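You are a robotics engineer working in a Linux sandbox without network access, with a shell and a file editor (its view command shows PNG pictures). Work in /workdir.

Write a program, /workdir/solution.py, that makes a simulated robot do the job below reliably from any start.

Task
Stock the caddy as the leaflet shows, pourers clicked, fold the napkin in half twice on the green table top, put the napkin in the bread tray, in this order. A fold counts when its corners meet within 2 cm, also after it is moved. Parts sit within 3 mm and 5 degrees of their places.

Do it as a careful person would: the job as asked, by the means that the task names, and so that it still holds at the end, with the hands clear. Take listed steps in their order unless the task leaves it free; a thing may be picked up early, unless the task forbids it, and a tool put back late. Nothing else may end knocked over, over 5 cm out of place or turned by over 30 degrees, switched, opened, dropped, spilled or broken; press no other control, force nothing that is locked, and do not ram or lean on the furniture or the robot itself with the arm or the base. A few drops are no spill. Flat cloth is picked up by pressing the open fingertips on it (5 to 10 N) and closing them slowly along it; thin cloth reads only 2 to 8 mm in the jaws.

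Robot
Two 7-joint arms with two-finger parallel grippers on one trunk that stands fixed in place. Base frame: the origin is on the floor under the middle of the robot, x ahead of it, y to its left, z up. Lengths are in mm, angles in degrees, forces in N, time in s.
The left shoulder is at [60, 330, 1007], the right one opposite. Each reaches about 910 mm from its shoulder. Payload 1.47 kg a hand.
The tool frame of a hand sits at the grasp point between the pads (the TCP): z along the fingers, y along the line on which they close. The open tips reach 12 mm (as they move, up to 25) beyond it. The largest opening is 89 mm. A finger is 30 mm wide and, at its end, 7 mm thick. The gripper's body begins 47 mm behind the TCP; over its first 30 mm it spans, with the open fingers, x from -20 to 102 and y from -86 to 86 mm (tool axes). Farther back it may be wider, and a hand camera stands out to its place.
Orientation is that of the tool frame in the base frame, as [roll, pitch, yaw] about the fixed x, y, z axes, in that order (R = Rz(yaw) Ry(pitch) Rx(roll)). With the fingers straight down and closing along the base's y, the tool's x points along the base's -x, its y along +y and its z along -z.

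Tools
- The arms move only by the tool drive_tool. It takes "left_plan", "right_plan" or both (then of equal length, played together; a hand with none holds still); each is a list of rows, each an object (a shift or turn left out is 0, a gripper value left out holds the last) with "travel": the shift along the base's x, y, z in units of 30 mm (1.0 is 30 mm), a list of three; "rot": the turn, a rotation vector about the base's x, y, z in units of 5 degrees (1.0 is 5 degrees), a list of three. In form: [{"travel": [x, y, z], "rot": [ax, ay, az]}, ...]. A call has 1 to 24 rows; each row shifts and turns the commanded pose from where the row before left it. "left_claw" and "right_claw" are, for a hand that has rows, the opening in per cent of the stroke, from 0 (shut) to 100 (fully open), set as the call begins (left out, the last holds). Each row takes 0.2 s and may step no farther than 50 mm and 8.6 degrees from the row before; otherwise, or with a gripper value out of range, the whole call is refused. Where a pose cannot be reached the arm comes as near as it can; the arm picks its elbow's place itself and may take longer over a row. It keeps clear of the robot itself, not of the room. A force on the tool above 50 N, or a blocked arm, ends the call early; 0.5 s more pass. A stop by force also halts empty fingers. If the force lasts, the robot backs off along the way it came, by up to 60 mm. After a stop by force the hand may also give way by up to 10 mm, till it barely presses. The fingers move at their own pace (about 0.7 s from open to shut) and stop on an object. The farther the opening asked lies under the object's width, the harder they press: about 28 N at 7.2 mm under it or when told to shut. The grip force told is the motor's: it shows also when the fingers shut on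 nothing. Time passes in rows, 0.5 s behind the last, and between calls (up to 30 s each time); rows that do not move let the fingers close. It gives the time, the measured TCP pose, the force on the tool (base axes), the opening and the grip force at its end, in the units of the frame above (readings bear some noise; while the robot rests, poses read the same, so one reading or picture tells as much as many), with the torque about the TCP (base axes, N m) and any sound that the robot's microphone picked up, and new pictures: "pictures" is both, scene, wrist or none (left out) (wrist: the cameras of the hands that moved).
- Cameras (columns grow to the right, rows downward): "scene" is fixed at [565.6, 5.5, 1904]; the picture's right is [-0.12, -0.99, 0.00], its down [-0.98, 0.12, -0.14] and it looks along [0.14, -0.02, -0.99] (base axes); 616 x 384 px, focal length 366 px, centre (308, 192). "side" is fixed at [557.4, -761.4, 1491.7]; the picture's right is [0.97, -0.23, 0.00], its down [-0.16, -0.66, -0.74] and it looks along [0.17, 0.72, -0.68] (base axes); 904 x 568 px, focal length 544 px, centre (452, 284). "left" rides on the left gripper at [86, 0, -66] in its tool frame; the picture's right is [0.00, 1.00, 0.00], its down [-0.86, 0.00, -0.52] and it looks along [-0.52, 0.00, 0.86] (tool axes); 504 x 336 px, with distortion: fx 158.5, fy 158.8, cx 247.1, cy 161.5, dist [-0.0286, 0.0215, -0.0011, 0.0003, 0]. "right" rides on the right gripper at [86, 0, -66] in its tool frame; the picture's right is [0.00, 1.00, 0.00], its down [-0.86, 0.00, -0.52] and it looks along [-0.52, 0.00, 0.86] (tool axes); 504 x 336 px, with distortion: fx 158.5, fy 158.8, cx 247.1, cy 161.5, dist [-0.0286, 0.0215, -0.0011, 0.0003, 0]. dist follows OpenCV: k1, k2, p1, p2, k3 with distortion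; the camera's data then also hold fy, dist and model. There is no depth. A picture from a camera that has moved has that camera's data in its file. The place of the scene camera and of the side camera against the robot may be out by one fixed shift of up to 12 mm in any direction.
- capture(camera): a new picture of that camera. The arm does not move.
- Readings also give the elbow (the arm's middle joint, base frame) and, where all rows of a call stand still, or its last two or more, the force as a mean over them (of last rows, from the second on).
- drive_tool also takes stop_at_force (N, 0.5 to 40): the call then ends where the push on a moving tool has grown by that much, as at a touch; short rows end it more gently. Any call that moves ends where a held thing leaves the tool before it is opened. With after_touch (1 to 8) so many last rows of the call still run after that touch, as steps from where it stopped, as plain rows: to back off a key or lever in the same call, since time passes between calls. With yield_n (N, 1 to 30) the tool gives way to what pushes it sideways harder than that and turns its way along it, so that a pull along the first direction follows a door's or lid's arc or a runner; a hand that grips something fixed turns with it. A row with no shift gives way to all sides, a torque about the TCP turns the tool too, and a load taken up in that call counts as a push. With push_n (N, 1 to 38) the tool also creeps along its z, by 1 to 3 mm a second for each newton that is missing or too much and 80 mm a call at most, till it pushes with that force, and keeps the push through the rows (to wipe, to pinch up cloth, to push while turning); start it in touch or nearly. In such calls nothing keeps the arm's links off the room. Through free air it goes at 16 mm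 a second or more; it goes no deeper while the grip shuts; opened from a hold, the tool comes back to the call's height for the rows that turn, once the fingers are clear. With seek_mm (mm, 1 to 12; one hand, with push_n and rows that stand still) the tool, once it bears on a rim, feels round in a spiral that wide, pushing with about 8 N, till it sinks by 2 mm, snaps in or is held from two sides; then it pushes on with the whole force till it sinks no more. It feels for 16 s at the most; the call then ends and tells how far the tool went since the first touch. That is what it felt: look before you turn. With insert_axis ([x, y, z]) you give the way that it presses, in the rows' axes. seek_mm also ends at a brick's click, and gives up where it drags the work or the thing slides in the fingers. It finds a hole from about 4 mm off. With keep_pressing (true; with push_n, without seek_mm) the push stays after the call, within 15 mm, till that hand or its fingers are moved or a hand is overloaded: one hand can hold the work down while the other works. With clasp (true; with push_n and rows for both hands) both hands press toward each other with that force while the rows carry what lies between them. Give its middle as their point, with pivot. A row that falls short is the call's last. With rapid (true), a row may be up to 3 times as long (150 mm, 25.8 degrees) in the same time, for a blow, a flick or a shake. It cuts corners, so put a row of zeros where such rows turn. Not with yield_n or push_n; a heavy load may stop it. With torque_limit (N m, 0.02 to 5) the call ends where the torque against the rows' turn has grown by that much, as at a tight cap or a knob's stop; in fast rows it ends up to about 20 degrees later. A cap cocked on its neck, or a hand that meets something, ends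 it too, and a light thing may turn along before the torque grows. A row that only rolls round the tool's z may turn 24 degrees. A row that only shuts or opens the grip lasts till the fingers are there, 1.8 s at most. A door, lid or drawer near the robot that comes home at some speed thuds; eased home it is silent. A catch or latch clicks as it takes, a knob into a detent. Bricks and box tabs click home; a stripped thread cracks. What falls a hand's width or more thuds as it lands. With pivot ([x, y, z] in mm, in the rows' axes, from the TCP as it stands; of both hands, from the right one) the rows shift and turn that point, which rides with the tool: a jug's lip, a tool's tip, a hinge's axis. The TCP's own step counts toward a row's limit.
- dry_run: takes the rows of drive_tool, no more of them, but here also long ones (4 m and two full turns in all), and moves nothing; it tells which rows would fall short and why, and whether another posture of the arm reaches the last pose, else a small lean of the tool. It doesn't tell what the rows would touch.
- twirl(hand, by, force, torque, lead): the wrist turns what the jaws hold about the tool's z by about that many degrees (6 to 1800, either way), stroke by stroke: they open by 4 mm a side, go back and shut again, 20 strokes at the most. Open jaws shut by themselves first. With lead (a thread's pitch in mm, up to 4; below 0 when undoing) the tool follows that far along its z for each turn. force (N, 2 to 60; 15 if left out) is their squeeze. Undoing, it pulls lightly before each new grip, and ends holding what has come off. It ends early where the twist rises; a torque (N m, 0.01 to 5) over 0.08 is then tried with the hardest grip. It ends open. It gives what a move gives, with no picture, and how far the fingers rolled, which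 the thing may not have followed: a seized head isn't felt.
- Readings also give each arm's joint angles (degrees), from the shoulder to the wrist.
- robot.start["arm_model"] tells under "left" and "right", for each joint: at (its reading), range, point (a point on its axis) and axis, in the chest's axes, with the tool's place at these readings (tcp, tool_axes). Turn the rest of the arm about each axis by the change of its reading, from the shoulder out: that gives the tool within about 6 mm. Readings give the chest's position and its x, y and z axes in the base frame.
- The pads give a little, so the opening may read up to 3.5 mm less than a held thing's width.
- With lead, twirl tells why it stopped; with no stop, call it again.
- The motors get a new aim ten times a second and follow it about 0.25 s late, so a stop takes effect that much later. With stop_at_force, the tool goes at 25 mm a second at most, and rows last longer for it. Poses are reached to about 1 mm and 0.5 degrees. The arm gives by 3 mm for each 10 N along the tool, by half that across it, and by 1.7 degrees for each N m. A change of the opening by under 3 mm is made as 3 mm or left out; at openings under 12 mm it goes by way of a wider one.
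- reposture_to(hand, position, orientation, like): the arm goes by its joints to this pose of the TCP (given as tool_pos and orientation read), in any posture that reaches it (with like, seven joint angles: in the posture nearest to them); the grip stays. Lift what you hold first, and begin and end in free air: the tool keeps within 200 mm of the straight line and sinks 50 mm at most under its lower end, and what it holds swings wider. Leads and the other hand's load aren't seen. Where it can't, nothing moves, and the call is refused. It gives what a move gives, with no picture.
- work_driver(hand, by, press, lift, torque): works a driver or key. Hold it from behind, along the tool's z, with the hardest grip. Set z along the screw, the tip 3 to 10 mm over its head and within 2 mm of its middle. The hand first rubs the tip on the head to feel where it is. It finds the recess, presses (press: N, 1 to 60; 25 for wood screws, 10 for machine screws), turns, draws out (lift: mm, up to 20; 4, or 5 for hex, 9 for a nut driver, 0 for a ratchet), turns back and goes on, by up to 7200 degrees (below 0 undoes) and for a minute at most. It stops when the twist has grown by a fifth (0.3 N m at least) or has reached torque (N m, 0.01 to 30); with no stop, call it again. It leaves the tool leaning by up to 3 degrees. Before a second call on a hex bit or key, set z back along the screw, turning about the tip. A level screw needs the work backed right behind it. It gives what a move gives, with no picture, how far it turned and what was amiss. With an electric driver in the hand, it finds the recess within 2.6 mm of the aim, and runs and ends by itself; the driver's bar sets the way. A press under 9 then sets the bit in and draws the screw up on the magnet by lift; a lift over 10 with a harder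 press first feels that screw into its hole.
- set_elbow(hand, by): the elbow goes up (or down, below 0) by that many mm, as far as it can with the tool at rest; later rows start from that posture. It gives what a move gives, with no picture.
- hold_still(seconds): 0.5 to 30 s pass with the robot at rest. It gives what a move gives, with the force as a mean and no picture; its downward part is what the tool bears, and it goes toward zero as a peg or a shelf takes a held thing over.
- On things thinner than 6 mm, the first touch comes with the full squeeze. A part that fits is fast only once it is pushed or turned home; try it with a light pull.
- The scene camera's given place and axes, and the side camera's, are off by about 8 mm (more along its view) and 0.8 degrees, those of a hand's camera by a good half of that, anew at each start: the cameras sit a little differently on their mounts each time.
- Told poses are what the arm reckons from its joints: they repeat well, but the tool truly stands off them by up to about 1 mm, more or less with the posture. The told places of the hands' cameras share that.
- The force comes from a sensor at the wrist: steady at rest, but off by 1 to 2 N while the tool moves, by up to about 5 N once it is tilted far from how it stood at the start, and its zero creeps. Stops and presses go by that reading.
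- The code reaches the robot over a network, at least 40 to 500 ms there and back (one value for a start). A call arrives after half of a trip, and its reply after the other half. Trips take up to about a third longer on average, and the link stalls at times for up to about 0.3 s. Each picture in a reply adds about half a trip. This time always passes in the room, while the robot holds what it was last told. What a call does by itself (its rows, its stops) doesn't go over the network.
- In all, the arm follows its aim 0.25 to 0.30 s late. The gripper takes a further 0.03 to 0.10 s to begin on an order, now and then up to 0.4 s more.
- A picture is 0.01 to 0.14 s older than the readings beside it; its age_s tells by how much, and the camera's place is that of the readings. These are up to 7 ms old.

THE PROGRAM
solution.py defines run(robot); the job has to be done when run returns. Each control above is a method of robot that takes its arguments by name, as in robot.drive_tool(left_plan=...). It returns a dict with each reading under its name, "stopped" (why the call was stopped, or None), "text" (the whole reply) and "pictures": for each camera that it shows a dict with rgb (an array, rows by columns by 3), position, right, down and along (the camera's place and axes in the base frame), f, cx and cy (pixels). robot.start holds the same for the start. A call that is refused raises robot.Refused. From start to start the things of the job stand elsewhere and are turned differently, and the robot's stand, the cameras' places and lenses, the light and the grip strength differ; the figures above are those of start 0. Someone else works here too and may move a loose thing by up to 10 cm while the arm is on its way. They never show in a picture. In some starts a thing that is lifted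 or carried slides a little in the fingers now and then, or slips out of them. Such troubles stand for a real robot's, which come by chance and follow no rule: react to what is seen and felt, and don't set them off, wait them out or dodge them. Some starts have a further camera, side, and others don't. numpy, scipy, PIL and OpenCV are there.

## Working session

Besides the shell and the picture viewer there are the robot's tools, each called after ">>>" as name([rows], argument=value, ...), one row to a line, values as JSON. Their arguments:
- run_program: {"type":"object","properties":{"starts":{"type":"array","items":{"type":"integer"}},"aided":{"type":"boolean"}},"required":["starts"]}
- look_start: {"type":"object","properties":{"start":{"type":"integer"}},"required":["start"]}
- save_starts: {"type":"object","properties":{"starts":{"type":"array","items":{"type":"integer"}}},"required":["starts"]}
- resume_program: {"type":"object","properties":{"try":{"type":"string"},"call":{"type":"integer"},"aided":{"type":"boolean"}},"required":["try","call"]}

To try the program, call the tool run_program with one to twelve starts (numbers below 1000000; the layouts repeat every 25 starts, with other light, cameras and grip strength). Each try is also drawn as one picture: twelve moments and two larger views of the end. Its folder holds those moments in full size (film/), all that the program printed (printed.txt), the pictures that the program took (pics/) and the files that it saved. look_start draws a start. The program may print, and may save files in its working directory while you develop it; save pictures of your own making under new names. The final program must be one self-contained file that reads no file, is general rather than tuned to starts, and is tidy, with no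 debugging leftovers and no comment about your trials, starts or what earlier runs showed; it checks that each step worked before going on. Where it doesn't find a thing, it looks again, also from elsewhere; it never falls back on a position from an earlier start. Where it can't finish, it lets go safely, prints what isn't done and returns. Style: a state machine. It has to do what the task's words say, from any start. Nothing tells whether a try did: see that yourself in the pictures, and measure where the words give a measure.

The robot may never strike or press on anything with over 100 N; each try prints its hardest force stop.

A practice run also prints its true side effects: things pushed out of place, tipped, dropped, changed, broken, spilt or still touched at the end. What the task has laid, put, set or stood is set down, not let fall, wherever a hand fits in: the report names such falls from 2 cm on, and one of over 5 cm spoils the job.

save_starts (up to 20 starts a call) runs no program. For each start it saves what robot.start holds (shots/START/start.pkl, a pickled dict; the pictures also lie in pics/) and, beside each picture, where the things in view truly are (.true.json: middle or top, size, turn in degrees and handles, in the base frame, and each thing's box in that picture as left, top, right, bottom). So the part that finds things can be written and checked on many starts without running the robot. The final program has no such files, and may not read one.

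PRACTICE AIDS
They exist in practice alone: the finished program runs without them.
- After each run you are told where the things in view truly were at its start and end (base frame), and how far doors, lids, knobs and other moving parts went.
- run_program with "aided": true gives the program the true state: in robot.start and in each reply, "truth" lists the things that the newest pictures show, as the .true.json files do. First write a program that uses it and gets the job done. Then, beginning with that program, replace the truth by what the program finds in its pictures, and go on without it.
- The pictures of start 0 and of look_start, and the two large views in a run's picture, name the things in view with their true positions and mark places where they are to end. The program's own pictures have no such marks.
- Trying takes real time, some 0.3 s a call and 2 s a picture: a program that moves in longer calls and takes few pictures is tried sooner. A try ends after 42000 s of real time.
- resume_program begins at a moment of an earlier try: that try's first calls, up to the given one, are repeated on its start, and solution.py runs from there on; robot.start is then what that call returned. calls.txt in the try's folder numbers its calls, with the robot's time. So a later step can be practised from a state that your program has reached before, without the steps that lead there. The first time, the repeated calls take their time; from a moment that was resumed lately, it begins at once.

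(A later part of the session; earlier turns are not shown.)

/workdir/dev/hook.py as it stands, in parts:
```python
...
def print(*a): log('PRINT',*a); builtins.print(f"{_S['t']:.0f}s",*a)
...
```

>>> run_program(starts=[162,163,164,165,166,167,168,169,170,171,172,173])

```text
start 162: the program ran to its end; ended at 670 s after 462 calls; force stops 0; side effects: none; picture: runs/031_start162/film.png
truly, at the start (base frame, mm): oil bottle middle [707.0, -158.0, 790.0], turned -91.0 degrees; number stand middle [674.0, -245.0, 800.0], turned -104.0 degrees; vinegar bottle middle [703.0, -340.0, 790.0], turned -73.0 degrees; salt shaker middle [627.0, -130.0, 772.0], turned -107.0 degrees; toothpick pot middle [634.0, -321.0, 767.0], turned -64.0 degrees; pepper shaker middle [619.0, -231.0, 772.0], turned -94.0 degrees; toothpick cover middle [537.0, -251.0, 756.0], turned -77.0 degrees; table number middle [661.0, -436.0, 769.0], turned -93.0 degrees; pourer middle [529.0, -85.0, 760.0], turned -96.0 degrees; pourer middle [543.0, -166.0, 760.0], turned -108.0 degrees; napkin middle [735.0, 99.0, 740.0], its own corners [[561.0, 279.0, 741.0], [559.0, -65.0, 741.0], [900.0, -73.0, 741.0], [903.0, 270.0, 741.0]], 100% lying open; green table top top [925.0, 100.0, 740.0], turned -90.0 degrees; bread tray top [734.0, 454.0, 746.0], turned -95.0 degrees
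truly, at the end (base frame, mm): oil bottle middle [838.0, -166.0, 798.0], turned -124.0 degrees; number stand middle [837.0, -226.0, 808.0], turned -111.0 degrees; vinegar bottle middle [838.0, -286.0, 798.0], turned -53.0 degrees; salt shaker middle [777.0, -166.0, 780.0], turned -135.0 degrees; toothpick pot middle [778.0, -226.0, 775.0], turned -73.0 degrees; pepper shaker middle [777.0, -286.0, 780.0], turned -94.0 degrees; toothpick cover middle [779.0, -226.0, 792.0], turned -86.0 degrees; table number middle [837.0, -226.0, 879.0], turned -89.0 degrees; pourer middle [838.0, -286.0, 858.0], turned -97.0 degrees; pourer middle [838.0, -166.0, 858.0], turned -153.0 degrees; napkin middle [738.0, 452.0, 753.0], its own corners [[647.0, 385.0, 748.0], [652.0, 384.0, 749.0], [653.0, 389.0, 750.0], [653.0, 385.0, 747.0]], 25% lying open; green table top top [925.0, 100.0, 740.0], turned -90.0 degrees; bread tray top [734.0, 454.0, 746.0], turned -95.0 degrees; bread tray middle [734.0, 454.0, 757.0], turned -95.0 degrees
The caddy is stocked, and the napkin lies folded in the bread tray.

start 163: the program ran to its end; ended at 697 s after 460 calls; force stops 0; side effects: none; picture: runs/031_start163/film.png
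truly, at the start (base frame, mm): oil bottle middle [700.0, -143.0, 790.0], turned -111.0 degrees; number stand middle [684.0, -271.0, 800.0], turned -73.0 degrees; vinegar bottle middle [765.0, -389.0, 790.0], turned -76.0 degrees; salt shaker middle [609.0, -176.0, 772.0], turned -76.0 degrees; toothpick pot middle [671.0, -409.0, 767.0], turned -113.0 degrees; pepper shaker middle [695.0, -334.0, 772.0], turned -78.0 degrees; toothpick cover middle [621.0, -336.0, 756.0], turned -88.0 degrees; table number middle [597.0, -433.0, 769.0], turned -75.0 degrees; pourer middle [605.0, -88.0, 760.0], turned -118.0 degrees; pourer middle [550.0, -86.0, 760.0], turned -119.0 degrees; napkin middle [735.0, 99.0, 740.0], its own corners [[561.0, 279.0, 741.0], [559.0, -65.0, 741.0], [900.0, -73.0, 741.0], [903.0, 270.0, 741.0]], 100% lying open; green table top top [925.0, 100.0, 740.0], turned -90.0 degrees; bread tray top [677.0, 437.0, 746.0], turned -84.0 degrees; cruet caddy middle [810.0, -225.0, 751.0], turned -90.0 degrees
truly, at the end (base frame, mm): oil bottle middle [839.0, -165.0, 798.0], turned -145.0 degrees; number stand middle [837.0, -224.0, 808.0], turned -78.0 degrees; vinegar bottle middle [839.0, -284.0, 798.0], turned -54.0 degrees; salt shaker middle [777.0, -164.0, 780.0], turned -101.0 degrees; toothpick pot middle [778.0, -224.0, 775.0], turned -115.0 degrees; pepper shaker middle [777.0, -284.0, 780.0], turned -69.0 degrees; toothpick cover middle [777.0, -223.0, 792.0], turned -84.0 degrees; table number middle [837.0, -224.0, 879.0], turned -89.0 degrees; pourer middle [839.0, -284.0, 858.0], turned -110.0 degrees; pourer middle [839.0, -165.0, 858.0], turned -174.0 degrees; napkin middle [677.0, 429.0, 752.0], its own corners [[598.0, 348.0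, 748.0], [608.0, 346.0, 749.0], [611.0, 350.0, 750.0], [599.0, 353.0, 747.0]], 25% lying open; green table top top [925.0, 100.0, 740.0], turned -90.0 degrees; bread tray top [677.0, 437.0, 746.0], turned -84.0 degrees; bread tray middle [677.0, 437.0, 757.0], turned -84.0 degrees
The caddy is stocked, and the napkin lies folded in the bread tray.

start 164: the program ran to its end; ended at 862 s after 494 calls; force stops 0; side effects: none; picture: runs/031_start164/film.png
truly, at the start (base frame, mm): oil bottle middle [693.0, -115.0, 790.0], turned -101.0 degrees; number stand middle [692.0, -208.0, 800.0], turned -109.0 degrees; vinegar bottle middle [682.0, -349.0, 790.0], turned -114.0 degrees; salt shaker middle [607.0, -142.0, 772.0], turned -66.0 degrees; toothpick pot middle [621.0, -372.0, 767.0], turned -94.0 degrees; pepper shaker middle [612.0, -232.0, 772.0], turned -103.0 degrees; toothpick cover middle [601.0, -301.0, 756.0], turned -84.0 degrees; table number middle [541.0, -374.0, 769.0], turned -95.0 degrees; pourer middle [593.0, -88.0, 760.0], turned -78.0 degrees; pourer middle [538.0, -229.0, 760.0], turned -81.0 degrees; napkin middle [735.0, 99.0, 740.0], its own corners [[561.0, 279.0, 741.0], [559.0, -65.0, 741.0], [900.0, -73.0, 741.0], [903.0, 270.0, 741.0]], 100% lying open; green table top top [925.0, 100.0, 740.0], turned -90.0 degrees; bread tray top [754.0, 460.0, 746.0], turned -67.0 degrees
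truly, at the end (base frame, mm): oil bottle middle [838.0, -166.0, 798.0], turned -137.0 degrees; number stand middle [838.0, -225.0, 808.0], turned -121.0 degrees; vinegar bottle middle [838.0, -284.0, 798.0], turned -94.0 degrees; salt shaker middle [778.0, -164.0, 780.0], turned -138.0 degrees; toothpick pot middle [777.0, -225.0, 775.0], turned -98.0 degrees; pepper shaker middle [777.0, -285.0, 780.0], turned -104.0 degrees; toothpick cover middle [777.0, -225.0, 792.0], turned -87.0 degrees; table number middle [839.0, -225.0, 879.0], turned -90.0 degrees; pourer middle [838.0, -284.0, 858.0], turned -7.0 degrees; pourer middle [838.0, -166.0, 858.0], turned -111.0 degrees; napkin middle [749.0, 453.0, 751.0], its own corners [[705.0, 351.0, 747.0], [706.0, 357.0, 748.0], [706.0, 357.0, 750.0], [700.0, 354.0, 747.0]], 26% lying open; green table top top [925.0, 100.0, 740.0], turned -90.0 degrees; bread tray top [754.0, 460.0, 746.0], turned -67.0 degrees; bread tray middle [754.0, 460.0, 757.0], turned -67.0 degrees
The salt shaker has left the jaws.
The salt shaker has to be stood up.
The caddy is stocked, and the napkin lies folded in the bread tray.

start 165: the program ran to its end; ended at 609 s after 447 calls; force stops 0; side effects: none; picture: runs/031_start165/film.png
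truly, at the start (base frame, mm): oil bottle middle [703.0, -136.0, 790.0], turned -79.0 degrees; number stand middle [675.0, -276.0, 800.0], turned -81.0 degrees; vinegar bottle middle [748.0, -394.0, 790.0], turned -117.0 degrees; salt shaker middle [676.0, -212.0, 772.0], turned -83.0 degrees; toothpick pot middle [631.0, -344.0, 767.0], turned -103.0 degrees; pepper shaker middle [604.0, -222.0, 772.0], turned -90.0 degrees; toothpick cover middle [543.0, -237.0, 756.0], turned -89.0 degrees; table number middle [630.0, -424.0, 769.0], turned -102.0 degrees; pourer middle [568.0, -134.0, 760.0], turned -60.0 degrees; pourer middle [613.0, -154.0, 760.0], turned -94.0 degrees; napkin middle [735.0, 99.0, 740.0], its own corners [[561.0, 279.0, 741.0], [559.0, -65.0, 741.0], [900.0, -73.0, 741.0], [903.0, 270.0, 741.0]], 100% lying open; green table top top [925.0, 100.0, 740.0], turned -90.0 degrees; bread tray top [686.0, 413.0, 746.0], turned -93.0 degrees
truly, at the end (base frame, mm): oil bottle middle [837.0, -163.0, 798.0], turned -124.0 degrees; number stand middle [837.0, -224.0, 808.0], turned -86.0 degrees; vinegar bottle middle [838.0, -285.0, 798.0], turned -89.0 degrees; salt shaker middle [776.0, -163.0, 780.0], turned -104.0 degrees; toothpick pot middle [776.0, -223.0, 775.0], turned -112.0 degrees; pepper shaker middle [776.0, -284.0, 780.0], turned -93.0 degrees; toothpick cover middle [776.0, -223.0, 792.0], turned -101.0 degrees; table number middle [837.0, -223.0, 879.0], turned -93.0 degrees; pourer middle [837.0, -163.0, 858.0], turned -88.0 degrees; pourer middle [838.0, -285.0, 858.0], turned -43.0 degrees; napkin middle [685.0, 411.0, 750.0], its own corners [[601.0, 342.0, 747.0], [603.0, 342.0, 748.0], [603.0, 341.0, 749.0], [597.0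, 346.0, 747.0]], 26% lying open; green table top top [925.0, 100.0, 740.0], turned -90.0 degrees; bread tray top [686.0, 413.0, 746.0], turned -93.0 degrees; bread tray middle [686.0, 413.0, 757.0], turned -93.0 degrees
The caddy is stocked, and the napkin lies folded in the bread tray.

start 166: the program ran to its end; ended at 604 s after 443 calls; force stops 0; side effects: none; picture: runs/031_start166/film.png
truly, at the start (base frame, mm): oil bottle middle [696.0, -167.0, 790.0], turned -82.0 degrees; number stand middle [701.0, -303.0, 800.0], turned -102.0 degrees; vinegar bottle middle [702.0, -368.0, 790.0], turned -98.0 degrees; salt shaker middle [700.0, -103.0, 772.0], turned -82.0 degrees; toothpick pot middle [625.0, -230.0, 767.0], turned -74.0 degrees; pepper shaker middle [608.0, -146.0, 772.0], turned -53.0 degrees; toothpick cover middle [637.0, -313.0, 756.0], turned -106.0 degrees; table number middle [573.0, -319.0, 769.0], turned -71.0 degrees; pourer middle [526.0, -80.0, 760.0], turned -85.0 degrees; pourer middle [548.0, -260.0, 760.0], turned -58.0 degrees; napkin middle [735.0, 99.0, 740.0], its own corners [[561.0, 279.0, 741.0], [559.0, -65.0, 741.0], [900.0, -73.0, 741.0], [903.0, 270.0, 741.0]], 100% lying open; green table top top [925.0, 100.0, 740.0], turned -90.0 degrees; bread tray top [754.0, 486.0, 746.0], turned -60.0 degrees
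truly, at the end (base frame, mm): oil bottle middle [838.0, -166.0, 798.0], turned -143.0 degrees; number stand middle [837.0, -226.0, 808.0], turned -104.0 degrees; vinegar bottle middle [839.0, -284.0, 798.0], turned -76.0 degrees; salt shaker middle [776.0, -166.0, 780.0], turned -111.0 degrees; toothpick pot middle [776.0, -226.0, 775.0], turned -93.0 degrees; pepper shaker middle [776.0, -285.0, 780.0], turned -62.0 degrees; toothpick cover middle [776.0, -226.0, 792.0], turned -107.0 degrees; table number middle [837.0, -226.0, 879.0], turned -89.0 degrees; pourer middle [839.0, -284.0, 858.0], turned -80.0 degrees; pourer middle [838.0, -166.0, 858.0], turned -95.0 degrees; napkin middle [758.0, 484.0, 754.0], its own corners [[725.0, 381.0, 748.0], [724.0, 385.0, 749.0], [723.0, 387.0, 750.0], [729.0, 385.0, 747.0]], 21% lying open; green table top top [925.0, 100.0, 740.0], turned -90.0 degrees; bread tray top [754.0, 486.0, 746.0], turned -60.0 degrees; bread tray middle [754.0, 486.0, 757.0], turned -60.0 degrees
The caddy is stocked, and the napkin lies folded in the bread tray.

start 167: the program ran to its end; ended at 645 s after 470 calls; force stops 0; side effects: none; picture: runs/031_start167/film.png
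truly, at the start (base frame, mm): oil bottle middle [695.0, -109.0, 790.0], turned -76.0 degrees; number stand middle [706.0, -224.0, 800.0], turned -67.0 degrees; vinegar bottle middle [687.0, -322.0, 790.0], turned -97.0 degrees; salt shaker middle [632.0, -168.0, 772.0], turned -88.0 degrees; toothpick pot middle [614.0, -329.0, 767.0], turned -100.0 degrees; pepper shaker middle [619.0, -238.0, 772.0], turned -94.0 degrees; toothpick cover middle [550.0, -249.0, 756.0], turned -86.0 degrees; table number middle [551.0, -360.0, 769.0], turned -76.0 degrees; pourer middle [625.0, -117.0, 760.0], turned -71.0 degrees; pourer middle [543.0, -99.0, 760.0], turned -125.0 degrees; napkin middle [735.0, 99.0, 740.0], its own corners [[561.0, 279.0, 741.0], [559.0, -65.0, 741.0], [900.0, -73.0, 741.0], [903.0, 270.0, 741.0]], 100% lying open; green table top top [925.0, 100.0, 740.0], turned -90.0 degrees; bread tray top [691.0, 455.0, 746.0], turned -103.0 degrees
truly, at the end (base frame, mm): oil bottle middle [839.0, -165.0, 798.0], turned -112.0 degrees; number stand middle [838.0, -225.0, 808.0], turned -77.0 degrees; vinegar bottle middle [838.0, -286.0, 798.0], turned -80.0 degrees; salt shaker middle [778.0, -165.0, 780.0], turned -83.0 degrees; toothpick pot middle [778.0, -225.0, 775.0], turned -108.0 degrees; pepper shaker middle [777.0, -285.0, 780.0], turned -95.0 degrees; toothpick cover middle [778.0, -225.0, 792.0], turned -96.0 degrees; table number middle [839.0, -225.0, 879.0], turned -90.0 degrees; pourer middle [838.0, -286.0, 858.0], turned 18.0 degrees; pourer middle [839.0, -165.0, 858.0], turned -177.0 degrees; napkin middle [683.0, 451.0, 750.0], its own corners [[591.0, 388.0, 747.0], [594.0, 393.0, 749.0], [593.0, 395.0, 752.0], [591.0, 394.0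, 747.0]], 26% lying open; green table top top [925.0, 100.0, 740.0], turned -90.0 degrees; bread tray top [691.0, 455.0, 746.0], turned -103.0 degrees; bread tray middle [691.0, 455.0, 757.0], turned -103.0 degrees
The caddy is stocked, and the napkin lies folded in the bread tray.

start 168: the program ran to its end; ended at 704 s after 472 calls; force stops 0; side effects: none; picture: runs/031_start168/film.png
truly, at the start (base frame, mm): oil bottle middle [679.0, -146.0, 790.0], turned -103.0 degrees; number stand middle [694.0, -293.0, 800.0], turned -74.0 degrees; vinegar bottle middle [738.0, -375.0, 790.0], turned -56.0 degrees; salt shaker middle [608.0, -149.0, 772.0], turned -88.0 degrees; toothpick pot middle [602.0, -289.0, 767.0], turned -90.0 degrees; pepper shaker middle [691.0, -212.0, 772.0], turned -112.0 degrees; toothpick cover middle [669.0, -375.0, 756.0], turned -104.0 degrees; table number middle [675.0, -444.0, 769.0], turned -87.0 degrees; pourer middle [533.0, -68.0, 760.0], turned -66.0 degrees; pourer middle [539.0, -129.0, 760.0], turned -91.0 degrees; napkin middle [735.0, 99.0, 740.0], its own corners [[561.0, 279.0, 741.0], [559.0, -65.0, 741.0], [900.0, -73.0, 741.0], [903.0, 270.0, 741.0]], 100% lying open; green table top top [925.0, 100.0, 740.0], turned -90.0 degrees; bread tray top [742.0, 435.0, 746.0], turned -90.0 degrees
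truly, at the end (base frame, mm): oil bottle middle [839.0, -164.0, 798.0], turned -123.0 degrees; number stand middle [838.0, -224.0, 808.0], turned -78.0 degrees; vinegar bottle middle [839.0, -285.0, 798.0], turned -34.0 degrees; salt shaker middle [778.0, -164.0, 780.0], turned -115.0 degrees; toothpick pot middle [777.0, -224.0, 775.0], turned -103.0 degrees; pepper shaker middle [777.0, -284.0, 780.0], turned -114.0 degrees; toothpick cover middle [777.0, -224.0, 792.0], turned -101.0 degrees; table number middle [838.0, -224.0, 879.0], turned -90.0 degrees; pourer middle [839.0, -285.0, 858.0], turned -72.0 degrees; pourer middle [839.0, -164.0, 858.0], turned -123.0 degrees; napkin middle [731.0, 428.0, 751.0], its own corners [[646.0, 354.0, 747.0], [655.0, 357.0, 749.0], [657.0, 359.0, 752.0], [643.0, 363.0, 747.0]], 27% lying open; green table top top [925.0, 100.0, 740.0], turned -90.0 degrees; bread tray top [742.0, 435.0, 746.0], turned -90.0 degrees; bread tray middle [742.0, 435.0, 757.0], turned -90.0 degrees
The caddy is stocked, and the napkin lies folded in the bread tray.

start 169: the program ran to its end; ended at 756 s after 452 calls; force stops 0; side effects: none; picture: runs/031_start169/film.png
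truly, at the start (base frame, mm): oil bottle middle [707.0, -167.0, 790.0], turned -91.0 degrees; number stand middle [689.0, -260.0, 800.0], turned -76.0 degrees; vinegar bottle middle [716.0, -377.0, 790.0], turned -94.0 degrees; salt shaker middle [645.0, -97.0, 772.0], turned -64.0 degrees; toothpick pot middle [610.0, -215.0, 767.0], turned -88.0 degrees; pepper shaker middle [673.0, -319.0, 772.0], turned -88.0 degrees; toothpick cover middle [537.0, -256.0, 756.0], turned -93.0 degrees; table number middle [607.0, -357.0, 769.0], turned -92.0 degrees; pourer middle [588.0, -133.0, 760.0], turned -125.0 degrees; pourer middle [602.0, -269.0, 760.0], turned -55.0 degrees; napkin middle [735.0, 99.0, 740.0], its own corners [[561.0, 279.0, 741.0], [559.0, -65.0, 741.0], [900.0, -73.0, 741.0], [903.0, 270.0, 741.0]], 100% lying open; green table top top [925.0, 100.0, 740.0], turned -90.0 degrees; bread tray top [734.0, 463.0, 746.0], turned -76.0 degrees
truly, at the end (base frame, mm): oil bottle middle [839.0, -166.0, 798.0], turned -124.0 degrees; number stand middle [838.0, -226.0, 808.0], turned -81.0 degrees; vinegar bottle middle [837.0, -285.0, 798.0], turned -56.0 degrees; salt shaker middle [776.0, -166.0, 780.0], turned -94.0 degrees; toothpick pot middle [778.0, -226.0, 775.0], turned -109.0 degrees; pepper shaker middle [777.0, -286.0, 780.0], turned -80.0 degrees; toothpick cover middle [778.0, -226.0, 792.0], turned -102.0 degrees; table number middle [838.0, -227.0, 879.0], turned -90.0 degrees; pourer middle [839.0, -166.0, 858.0], turned -175.0 degrees; pourer middle [837.0, -285.0, 858.0], turned -42.0 degrees; napkin middle [734.0, 467.0, 750.0], its own corners [[675.0, 370.0, 748.0], [679.0, 371.0, 749.0], [677.0, 375.0, 751.0], [676.0, 372.0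, 747.0]], 26% lying open; green table top top [925.0, 100.0, 740.0], turned -90.0 degrees; bread tray top [734.0, 463.0, 746.0], turned -76.0 degrees; bread tray middle [734.0, 463.0, 757.0], turned -76.0 degrees
The caddy is stocked, and the napkin lies folded in the bread tray.

start 170: the program ran to its end; ended at 705 s after 455 calls; force stops 0; side effects: none; picture: runs/031_start170/film.png
truly, at the start (base frame, mm): oil bottle middle [681.0, -145.0, 790.0], turned -83.0 degrees; number stand middle [688.0, -244.0, 800.0], turned -123.0 degrees; vinegar bottle middle [771.0, -377.0, 790.0], turned -99.0 degrees; salt shaker middle [600.0, -128.0, 772.0], turned -108.0 degrees; toothpick pot middle [713.0, -396.0, 767.0], turned -90.0 degrees; pepper shaker middle [691.0, -330.0, 772.0], turned -88.0 degrees; toothpick cover middle [620.0, -367.0, 756.0], turned -108.0 degrees; table number middle [571.0, -273.0, 769.0], turned -87.0 degrees; pourer middle [616.0, -204.0, 760.0], turned -97.0 degrees; pourer middle [631.0, -298.0, 760.0], turned -98.0 degrees; napkin middle [735.0, 99.0, 740.0], its own corners [[561.0, 279.0, 741.0], [559.0, -65.0, 741.0], [900.0, -73.0, 741.0], [903.0, 270.0, 741.0]], 100% lying open; green table top top [925.0, 100.0, 740.0], turned -90.0 degrees; bread tray top [656.0, 431.0, 746.0], turned -104.0 degrees
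truly, at the end (base frame, mm): oil bottle middle [839.0, -164.0, 798.0], turned -110.0 degrees; number stand middle [839.0, -226.0, 808.0], turned -130.0 degrees; vinegar bottle middle [837.0, -286.0, 798.0], turned -76.0 degrees; salt shaker middle [777.0, -166.0, 780.0], turned -137.0 degrees; toothpick pot middle [779.0, -225.0, 775.0], turned -123.0 degrees; pepper shaker middle [777.0, -286.0, 780.0], turned -79.0 degrees; toothpick cover middle [779.0, -225.0, 792.0], turned -103.0 degrees; table number middle [839.0, -226.0, 879.0], turned -90.0 degrees; pourer middle [839.0, -164.0, 858.0], turned -132.0 degrees; pourer middle [837.0, -286.0, 858.0], turned -73.0 degrees; napkin middle [653.0, 425.0, 750.0], its own corners [[557.0, 372.0, 748.0], [559.0, 373.0, 749.0], [558.0, 376.0, 752.0], [552.0, 378.0, 747.0]], 27% lying open; green table top top [925.0, 100.0, 740.0], turned -90.0 degrees; bread tray top [656.0, 431.0, 746.0], turned -104.0 degrees; bread tray middle [656.0, 431.0, 757.0], turned -104.0 degrees
The caddy is stocked, and the napkin lies folded in the bread tray.

start 171: the program ran to its end; ended at 739 s after 456 calls; force stops 0; side effects: none; picture: runs/031_start171/film.png
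truly, at the start (base frame, mm): oil bottle middle [677.0, -123.0, 790.0], turned -106.0 degrees; number stand middle [688.0, -194.0, 800.0], turned -112.0 degrees; vinegar bottle middle [676.0, -311.0, 790.0], turned -64.0 degrees; salt shaker middle [608.0, -147.0, 772.0], turned -71.0 degrees; toothpick pot middle [651.0, -396.0, 767.0], turned -113.0 degrees; pepper shaker middle [610.0, -234.0, 772.0], turned -72.0 degrees; toothpick cover middle [594.0, -306.0, 756.0], turned -92.0 degrees; table number middle [580.0, -414.0, 769.0], turned -83.0 degrees; pourer middle [557.0, -84.0, 760.0], turned -78.0 degrees; pourer middle [534.0, -239.0, 760.0], turned -86.0 degrees; napkin middle [735.0, 99.0, 740.0], its own corners [[561.0, 279.0, 741.0], [559.0, -65.0, 741.0], [900.0, -73.0, 741.0], [903.0, 270.0, 741.0]], 100% lying open; green table top top [925.0, 100.0, 740.0], turned -90.0 degrees; bread tray top [697.0, 461.0, 746.0], turned -79.0 degrees
truly, at the end (base frame, mm): oil bottle middle [839.0, -166.0, 798.0], turned -142.0 degrees; number stand middle [838.0, -226.0, 808.0], turned -123.0 degrees; vinegar bottle middle [839.0, -285.0, 798.0], turned -48.0 degrees; salt shaker middle [777.0, -166.0, 780.0], turned -97.0 degrees; toothpick pot middle [777.0, -226.0, 775.0], turned -115.0 degrees; pepper shaker middle [778.0, -285.0, 780.0], turned -72.0 degrees; toothpick cover middle [777.0, -225.0, 792.0], turned -95.0 degrees; table number middle [838.0, -226.0, 879.0], turned -89.0 degrees; pourer middle [839.0, -285.0, 858.0], turned -77.0 degrees; pourer middle [839.0, -166.0, 858.0], turned -130.0 degrees; napkin middle [698.0, 468.0, 750.0], its own corners [[633.0, 370.0, 748.0], [637.0, 374.0, 749.0], [635.0, 377.0, 750.0], [638.0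, 374.0, 747.0]], 26% lying open; green table top top [925.0, 100.0, 740.0], turned -90.0 degrees; bread tray top [697.0, 461.0, 746.0], turned -79.0 degrees; bread tray middle [697.0, 461.0, 757.0], turned -79.0 degrees
The caddy is stocked, and the napkin lies folded in the bread tray.

start 172: the program ran to its end; ended at 594 s after 452 calls; force stops 0; side effects: none; picture: runs/031_start172/film.png
truly, at the start (base frame, mm): oil bottle middle [679.0, -138.0, 790.0], turned -94.0 degrees; number stand middle [690.0, -244.0, 800.0], turned -118.0 degrees; vinegar bottle middle [701.0, -324.0, 790.0], turned -123.0 degrees; salt shaker middle [602.0, -106.0, 772.0], turned -82.0 degrees; toothpick pot middle [632.0, -295.0, 767.0], turned -98.0 degrees; pepper shaker middle [605.0, -195.0, 772.0], turned -95.0 degrees; toothpick cover middle [580.0, -258.0, 756.0], turned -90.0 degrees; table number middle [596.0, -360.0, 769.0], turned -99.0 degrees; pourer middle [538.0, -15.0, 760.0], turned -65.0 degrees; pourer middle [545.0, -112.0, 760.0], turned -92.0 degrees; napkin middle [735.0, 99.0, 740.0], its own corners [[561.0, 279.0, 741.0], [559.0, -65.0, 741.0], [900.0, -73.0, 741.0], [903.0, 270.0, 741.0]], 100% lying open; green table top top [925.0, 100.0, 740.0], turned -90.0 degrees; bread tray top [686.0, 449.0, 746.0], turned -59.0 degrees
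truly, at the end (base frame, mm): oil bottle middle [839.0, -164.0, 798.0], turned -129.0 degrees; number stand middle [838.0, -225.0, 808.0], turned -126.0 degrees; vinegar bottle middle [839.0, -284.0, 798.0], turned -106.0 degrees; salt shaker middle [778.0, -165.0, 780.0], turned -112.0 degrees; toothpick pot middle [778.0, -224.0, 775.0], turned -111.0 degrees; pepper shaker middle [778.0, -285.0, 780.0], turned -100.0 degrees; toothpick cover middle [779.0, -225.0, 792.0], turned -98.0 degrees; table number middle [838.0, -225.0, 879.0], turned -89.0 degrees; pourer middle [839.0, -284.0, 858.0], turned -75.0 degrees; pourer middle [839.0, -164.0, 858.0], turned -141.0 degrees; napkin middle [675.0, 457.0, 750.0], its own corners [[565.0, 484.0, 747.0], [572.0, 478.0, 748.0], [572.0, 480.0, 749.0], [569.0, 488.0, 747.0]], 27% lying open; green table top top [925.0, 100.0, 740.0], turned -90.0 degrees; bread tray top [686.0, 449.0, 746.0], turned -59.0 degrees; bread tray middle [686.0, 449.0, 757.0], turned -59.0 degrees
The caddy is stocked, and the napkin lies folded in the bread tray.

start 173: the program ran to its end; ended at 664 s after 454 calls; force stops 0; side effects: none; picture: runs/031_start173/film.png
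truly, at the start (base frame, mm): oil bottle middle [687.0, -143.0, 790.0], turned -113.0 degrees; number stand middle [676.0, -231.0, 800.0], turned -83.0 degrees; vinegar bottle middle [697.0, -352.0, 790.0], turned -99.0 degrees; salt shaker middle [613.0, -178.0, 772.0], turned -104.0 degrees; toothpick pot middle [611.0, -369.0, 767.0], turned -95.0 degrees; pepper shaker middle [619.0, -235.0, 772.0], turned -90.0 degrees; toothpick cover middle [598.0, -308.0, 756.0], turned -104.0 degrees; table number middle [539.0, -239.0, 769.0], turned -103.0 degrees; pourer middle [593.0, -98.0, 760.0], turned -52.0 degrees; pourer middle [531.0, -132.0, 760.0], turned -82.0 degrees; napkin middle [735.0, 99.0, 740.0], its own corners [[561.0, 279.0, 741.0], [559.0, -65.0, 741.0], [900.0, -73.0, 741.0], [903.0, 270.0, 741.0]], 100% lying open; green table top top [925.0, 100.0, 740.0], turned -90.0 degrees; bread tray top [659.0, 433.0, 746.0], turned -99.0 degrees
truly, at the end (base frame, mm): oil bottle middle [838.0, -164.0, 798.0], turned -147.0 degrees; number stand middle [838.0, -225.0, 808.0], turned -93.0 degrees; vinegar bottle middle [839.0, -284.0, 798.0], turned -80.0 degrees; salt shaker middle [778.0, -165.0, 780.0], turned -59.0 degrees; toothpick pot middle [778.0, -224.0, 775.0], turned -101.0 degrees; pepper shaker middle [776.0, -284.0, 780.0], turned -91.0 degrees; toothpick cover middle [778.0, -224.0, 792.0], turned -107.0 degrees; table number middle [838.0, -225.0, 879.0], turned -89.0 degrees; pourer middle [838.0, -164.0, 858.0], turned -102.0 degrees; pourer middle [839.0, -284.0, 858.0], turned -84.0 degrees; napkin middle [661.0, 428.0, 750.0], its own corners [[565.0, 371.0, 747.0], [569.0, 369.0, 748.0], [570.0, 367.0, 749.0], [563.0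, 375.0, 747.0]], 26% lying open; green table top top [925.0, 100.0, 740.0], turned -90.0 degrees; bread tray top [659.0, 433.0, 746.0], turned -99.0 degrees; bread tray middle [659.0, 433.0, 757.0], turned -99.0 degrees
The caddy is stocked, and the napkin lies folded in the bread tray.
```

```bash
cd /workdir && cp solution.py dev/clean_c.py && rm -rf dev/src_clean_c && cp -r src dev/src_clean_c
cat > dev/corners31.py <<'EOF'
import numpy as np,itertools
C={162:[[647,385,748],[652,384,749],[653,389,750],[653,385,747]],
163:[[598,348,748],[608,346,749],[611,350,750],[599,353,747]],
164:[[705,351,747],[706,357,748],[706,357,750],[700,354,747]],
165:[[601,342,747],[603,342,748],[603,341,749],[597,346,747]],
166:[[725,381,748],[724,385,749],[723,387,750],[729,385,747]],
167:[[591,388,747],[594,393,749],[593,395,752],[591,394,747]],
168:[[646,354,747],[655,357,749],[657,359,752],[643,363,747]],
169:[[675,370,748],[679,371,749],[677,375,751],[676,372,747]],
170:[[557,372,748],[559,373,749],[558,376,752],[552,378,747]],
171:[[633,370,748],[637,374,749],[635,377,750],[638,374,747]],
172:[[565,484,747],[572,478,748],[572,480,749],[569,488,747]],
173:[[565,371,747],[569,369,748],[570,367,749],[563,375,747]]}
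for k,c in C.items():
    c=np.array(c,float)
    print(k,'max corner spread %.1f'%max(np.linalg.norm(a-b) for a,b in itertools.combinations(c,2)))
EOF
python3 dev/corners31.py; ls runs/031_start164 runs/031_start164/film; for s in 162 163 164 165 166 167 168 169 170 171 172 173; do echo "== $s: $(cat runs/031_start$s/printed.txt | tr '\n' '|')"; done
```

```text
162 max corner spread 7.5
163 max corner spread 13.3
164 max corner spread 7.3
165 max corner spread 8.1
166 max corner spread 7.0
167 max corner spread 8.8
168 max corner spread 15.4
169 max corner spread 6.2
170 max corner spread 8.8
171 max corner spread 7.5
172 max corner spread 10.5
173 max corner spread 10.8
runs/031_start164:
calls.txt
film
film.png
pics
printed.txt
solution.py

runs/031_start164/film:
00_0s.png
01_39s.png
02_76s.png
03_110s.png
04_161s.png
05_225s.png
06_279s.png
07_387s.png
08_537s.png
09_663s.png
10_777s.png
11_862s.png
== 162: The caddy is stocked, and the napkin lies folded in the bread tray.|
== 163: The caddy is stocked, and the napkin lies folded in the bread tray.|
== 164: The salt shaker has left the jaws.|The salt shaker has to be stood up.|The caddy is stocked, and the napkin lies folded in the bread tray.|
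== 165: The caddy is stocked, and the napkin lies folded in the bread tray.|
== 166: The caddy is stocked, and the napkin lies folded in the bread tray.|
== 167: The caddy is stocked, and the napkin lies folded in the bread tray.|
== 168: The caddy is stocked, and the napkin lies folded in the bread tray.|
== 169: The caddy is stocked, and the napkin lies folded in the bread tray.|
== 170: The caddy is stocked, and the napkin lies folded in the bread tray.|
== 171: The caddy is stocked, and the napkin lies folded in the bread tray.|
== 172: The caddy is stocked, and the napkin lies folded in the bread tray.|
== 173: The caddy is stocked, and the napkin lies folded in the bread tray.|
```

View /workdir/runs/031_start164/film.png

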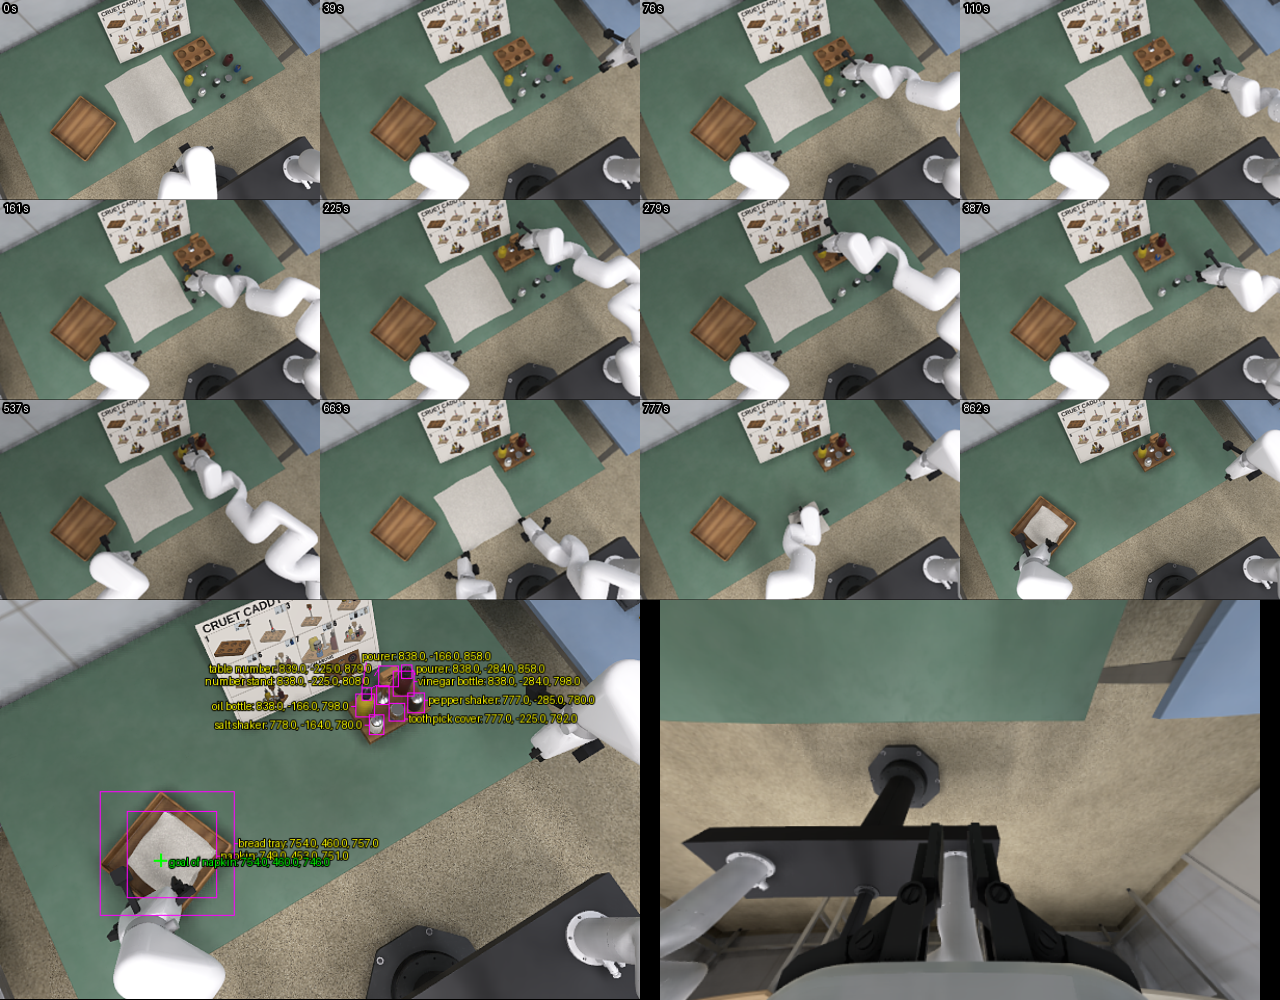

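```bash
cd /workdir && cmp solution.py runs/031_start164/solution.py && echo same; head -5 runs/031_start164/calls.txt | cut -c1-260; echo; for s in 162 163 164 165 166 167 168 169 170 171 172 173; do echo "$s: calls $(wc -l < runs/031_start$s/calls.txt) pics $(ls runs/031_start$s/pics/*.png | wc -l) $(grep -ciE 'left the|slid|slip|thud|refus' runs/031_start$s/calls.txt)"; done; grep -iE 'left the|slid|slip|thud|refus' runs/031_start*/calls.txt | cut -c1-300 | head -20; tail -4 runs/031_start164/calls.txt | cut -c1-300
```

```text
same
1 3.7 s reposture_to
2 7.4 s reposture_to
3 9.6 s drive_tool
4 10.0 s capture
5 12.3 s drive_tool

162: calls 462 pics 111 0
163: calls 460 pics 111 0
164: calls 494 pics 124 0
165: calls 447 pics 110 0
166: calls 443 pics 109 0
167: calls 470 pics 112 0
168: calls 472 pics 112 0
169: calls 452 pics 111 0
170: calls 455 pics 112 0
171: calls 456 pics 110 0
172: calls 452 pics 110 0
173: calls 454 pics 111 0
491 856.7 s reposture_to
492 859.3 s drive_tool
493 859.7 s capture
494 861.3 s drive_tool
```

```bash
cd /workdir && cat src/a_geometry.py src/b_things.py src/i_run.py
```

```text
"""Stocks the cruet caddy, folds the napkin twice and lays it in the bread tray.

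Lengths are in mm, angles in degrees, forces in N, all in the robot's base frame.
Everything is found with the two hand cameras, which are first calibrated on the caddy.
"""
import itertools
import math
from collections import Counter
from dataclasses import dataclass
from functools import cached_property

import cv2
import numpy as np
from scipy.ndimage import map_coordinates
from scipy.optimize import least_squares
from scipy.spatial import cKDTree
from scipy.spatial.transform import Rotation


class Trouble(Exception):
    """A step that could not be done."""


# ---------------------------------------------------------------- geometry

UP = np.array([0.0, 0.0, 1.0])


def vec(*values):
    return np.hstack(values).astype(float)


def unit(v):
    return v / np.maximum(np.linalg.norm(v, axis=-1, keepdims=True), 1e-12)


def spin(axis, degrees):
    return Rotation.from_euler(axis, degrees, degrees=True).as_matrix()


def towards(heading):
    return spin("z", heading)[:, 0]


def bearing(v):
    return math.degrees(math.atan2(v[1], v[0]))


def wrap(angle, period=360.0):
    return (angle + period / 2) % period - period / 2


def turn_between(a, b):
    """The rotation vector that takes the orientation a to b."""
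    return Rotation.from_matrix(b @ a.T).as_rotvec(degrees=True)


def circle(count):
    angles = np.linspace(0, 2 * np.pi, count, endpoint=False)
    return np.column_stack([np.cos(angles), np.sin(angles), np.zeros(count)])


class Pose:
    def __init__(self, p, R=None):
        self.p = np.array(p, float)
        self.R = np.eye(3) if R is None else R

    def __matmul__(self, other):
        return Pose(self.apply(other.p), self.R @ other.R)

    def inverse(self):
        return Pose(-self.p @ self.R, self.R.T)

    def apply(self, points):
        return np.asarray(points, float) @ self.R.T + self.p

    def local(self, points):
        return (np.asarray(points, float) - self.p) @ self.R

    def shifted(self, by):
        return Pose(self.p + by, self.R)

    def at_height(self, z):
        return Pose(vec(self.p[:2], z), self.R)

    def blend(self, other, share):
        part = Rotation.from_rotvec(share * turn_between(self.R, other.R), degrees=True)
        return Pose(self.p + share * (other.p - self.p), part.as_matrix() @ self.R)

    @property
    def yaw(self):
        return bearing(self.R[:, 0])

    @property
    def lean(self):
        return math.degrees(math.acos(np.clip(self.R[2, 2], -1, 1)))


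def standing(p, yaw=0.0):
    return Pose(p, spin("z", yaw))


# ---------------------------------------------------------------- the things

@dataclass(frozen=True)
class Shape:
    """A part with its foot at the origin and its axis along z."""
    pieces: tuple          # convex turned pieces, each a run of (radius, z)
    width: float = 0.0     # across the jaws
    grip_low: float = 0.0  # the lowest point of the pads, above the foot
    plate: tuple = ()      # half thickness, half width, lower z, upper z
    lies_at: float = 90.0  # the lean of its axis when it lies on its side

    @property
    def height(self):
        return self.plate[3] if self.plate else self.pieces[-1][-1][1]

    @property
    def radius(self):
        return self.width / 2 if self.plate else max(r for piece in self.pieces for r, _ in piece)

    def hulls(self):
        """The corners of each convex piece."""
        hulls = [np.vstack([r * circle(40) + z * UP for r, z in piece]) for piece in self.pieces]
        if self.plate:
            x, y, low, high = self.plate
            hulls.append(np.array(list(itertools.product((-x, x), (-y, y), (low, high))), float))
        return hulls

    def skin(self, spacing=7.0):
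        """Points spread over the surface."""
        def span(low, high):
            return np.linspace(low, high, 2 + int((high - low) / spacing))

        points = [list(itertools.product(span(-x, x), span(-y, y), span(low, high)))
                  for x, y, low, high in [self.plate] * bool(self.plate)]
        for piece in self.pieces:
            radii, heights = zip(*piece)
            rings = [(np.interp(z, heights, radii), z) for z in span(heights[0], heights[-1])]
            rings += [(r, heights[-1]) for r in span(0, radii[-1])[:-1]]
            points += [r * circle(4 + int(2 * np.pi * r / spacing)) + z * UP for r, z in rings]
        return np.vstack(points)


BOTTLE = Shape((((22.5, 0), (22.5, 62), (21, 68), (17.5, 75), (12, 81), (7.5, 84)),
                ((7.5, 84), (7.5, 100))), 45, 22)
SHAKER = Shape((((17, 0), (18, 2), (18, 44), (15, 54), (15, 62), (11, 65)),), 36, 18.5)
SHAPES = {
    "number stand": Shape((((17, 0), (17, 14), (9, 20)), ((6, 20), (6, 120))), 12, 58, lies_at=96),
    "table number": Shape((((10.5, 0), (10.5, 18)),), 44, 20, plate=(6.9, 21.8, 18, 58), lies_at=93),
    "oil bottle": BOTTLE,
    "vinegar bottle": BOTTLE,
    "pourer": Shape((((12, 0), (12, 15)), ((4.5, 15), (2.8, 40))), 24, 2, lies_at=108),
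    "toothpick pot": Shape((((15, 0), (15, 36)), ((8, 36), (8, 55))), 30, 18),
    "toothpick cover": Shape((((18, 0), (18, 33)),), 36, 6),
    "salt shaker": SHAKER,
    "pepper shaker": SHAKER,
}

CADDY_SIZE = vec(124, 190, 22)
WELL_DEPTH = 14.0
WELLS = {                  # x away from the lettered side, y, radius
    "back left": (28, 60, 23.3), "back middle": (28, 0, 17.8), "back right": (28, -60, 23.3),
    "front left": (-33, 60, 18.8), "front middle": (-33, 0, 15.8), "front right": (-33, -60, 18.8),
}


@dataclass(frozen=True)
class Step:
    kind: str
    well: str
    onto: str = ""         # the part in that well that takes this one
    depth: float = WELL_DEPTH
    clicks: bool = False


LEAFLET = (
    Step("number stand", "back middle"),
    Step("table number", "back middle", "number stand", 18),
    Step("oil bottle", "back left"),
    Step("vinegar bottle", "back right"),
    Step("pourer", "back left", "oil bottle", 10, clicks=True),
    Step("pourer", "back right", "vinegar bottle", 10, clicks=True),
    Step("toothpick pot", "front middle"),
    Step("toothpick cover", "front middle", "toothpick pot", 27),
    Step("salt shaker", "front left"),
    Step("pepper shaker", "front right"),
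)


@dataclass(eq=False)
class Part:
    kind: str
    pose: Pose
    seated: bool = False

    @property
    def shape(self):
        return SHAPES[self.kind]

    @property
    def top(self):
        return self.pose.apply(self.shape.height * UP)

    @property
    def middle(self):
        return (self.pose.p + self.top) / 2

    @property
    def fallen(self):
        return self.pose.lean > 45

    @property
    def inverted(self):
        return self.pose.lean > 135

    @property
    def floor(self):
        """The height of what it rests on."""
        return np.vstack(self.hulls())[:, 2].min()

    def hulls(self):
        return [self.pose.apply(hull) for hull in self.shape.hulls()]

    def skin(self):
        return self.pose.apply(self.shape.skin())


def resting(kind, R, place):
    """The part in that orientation, resting on that place with its middle over it."""
    part = Part(kind, Pose(np.zeros(3), R))
    return Part(kind, Pose(place - vec(part.middle[:2], part.floor), R))


def lying(kind, heading, place):
    return resting(kind, spin("z", heading) @ spin("y", SHAPES[kind].lies_at), place)


def over_caddy(caddy, part):
    return (np.abs(caddy.local(part.middle)[:2]) < CADDY_SIZE[:2] / 2).all()


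def caddy_skin(caddy):
    """Points on the top of the caddy, whose pose is the middle of that top."""
    x, y = CADDY_SIZE[:2] / 2
    return caddy.apply(list(itertools.product(np.linspace(-x, x, 14), np.linspace(-y, y, 20), (0,))))


# ---------------------------------------------------------------- the job

def park(arms):
    """Takes both hands straight up, clear of everything."""
    for hand in SHOULDERS:
        here = arms.pose(hand)
        if here.p[2] < rest_pose(hand).p[2] - 120:
            arms.move(hand, here.at_height(rest_pose(hand).p[2] - 60))


def run(robot):
    arms = Arms(robot)
    stocking = Stocking(arms)
    jobs = [stocking, Folding(arms, stocking)]
    try:
        while jobs:
            state = jobs[0].begin
            while state:
                state = state()
            jobs.pop(0)
        print("The caddy is stocked, and the napkin lies folded in the bread tray.")
    except (Trouble, robot.Refused) as trouble:
        print(f"Stopped: {trouble}. Not done:", ", ".join(item for job in jobs for item in job.undone()))
        jobs[0].let_go()
    park(arms)
```

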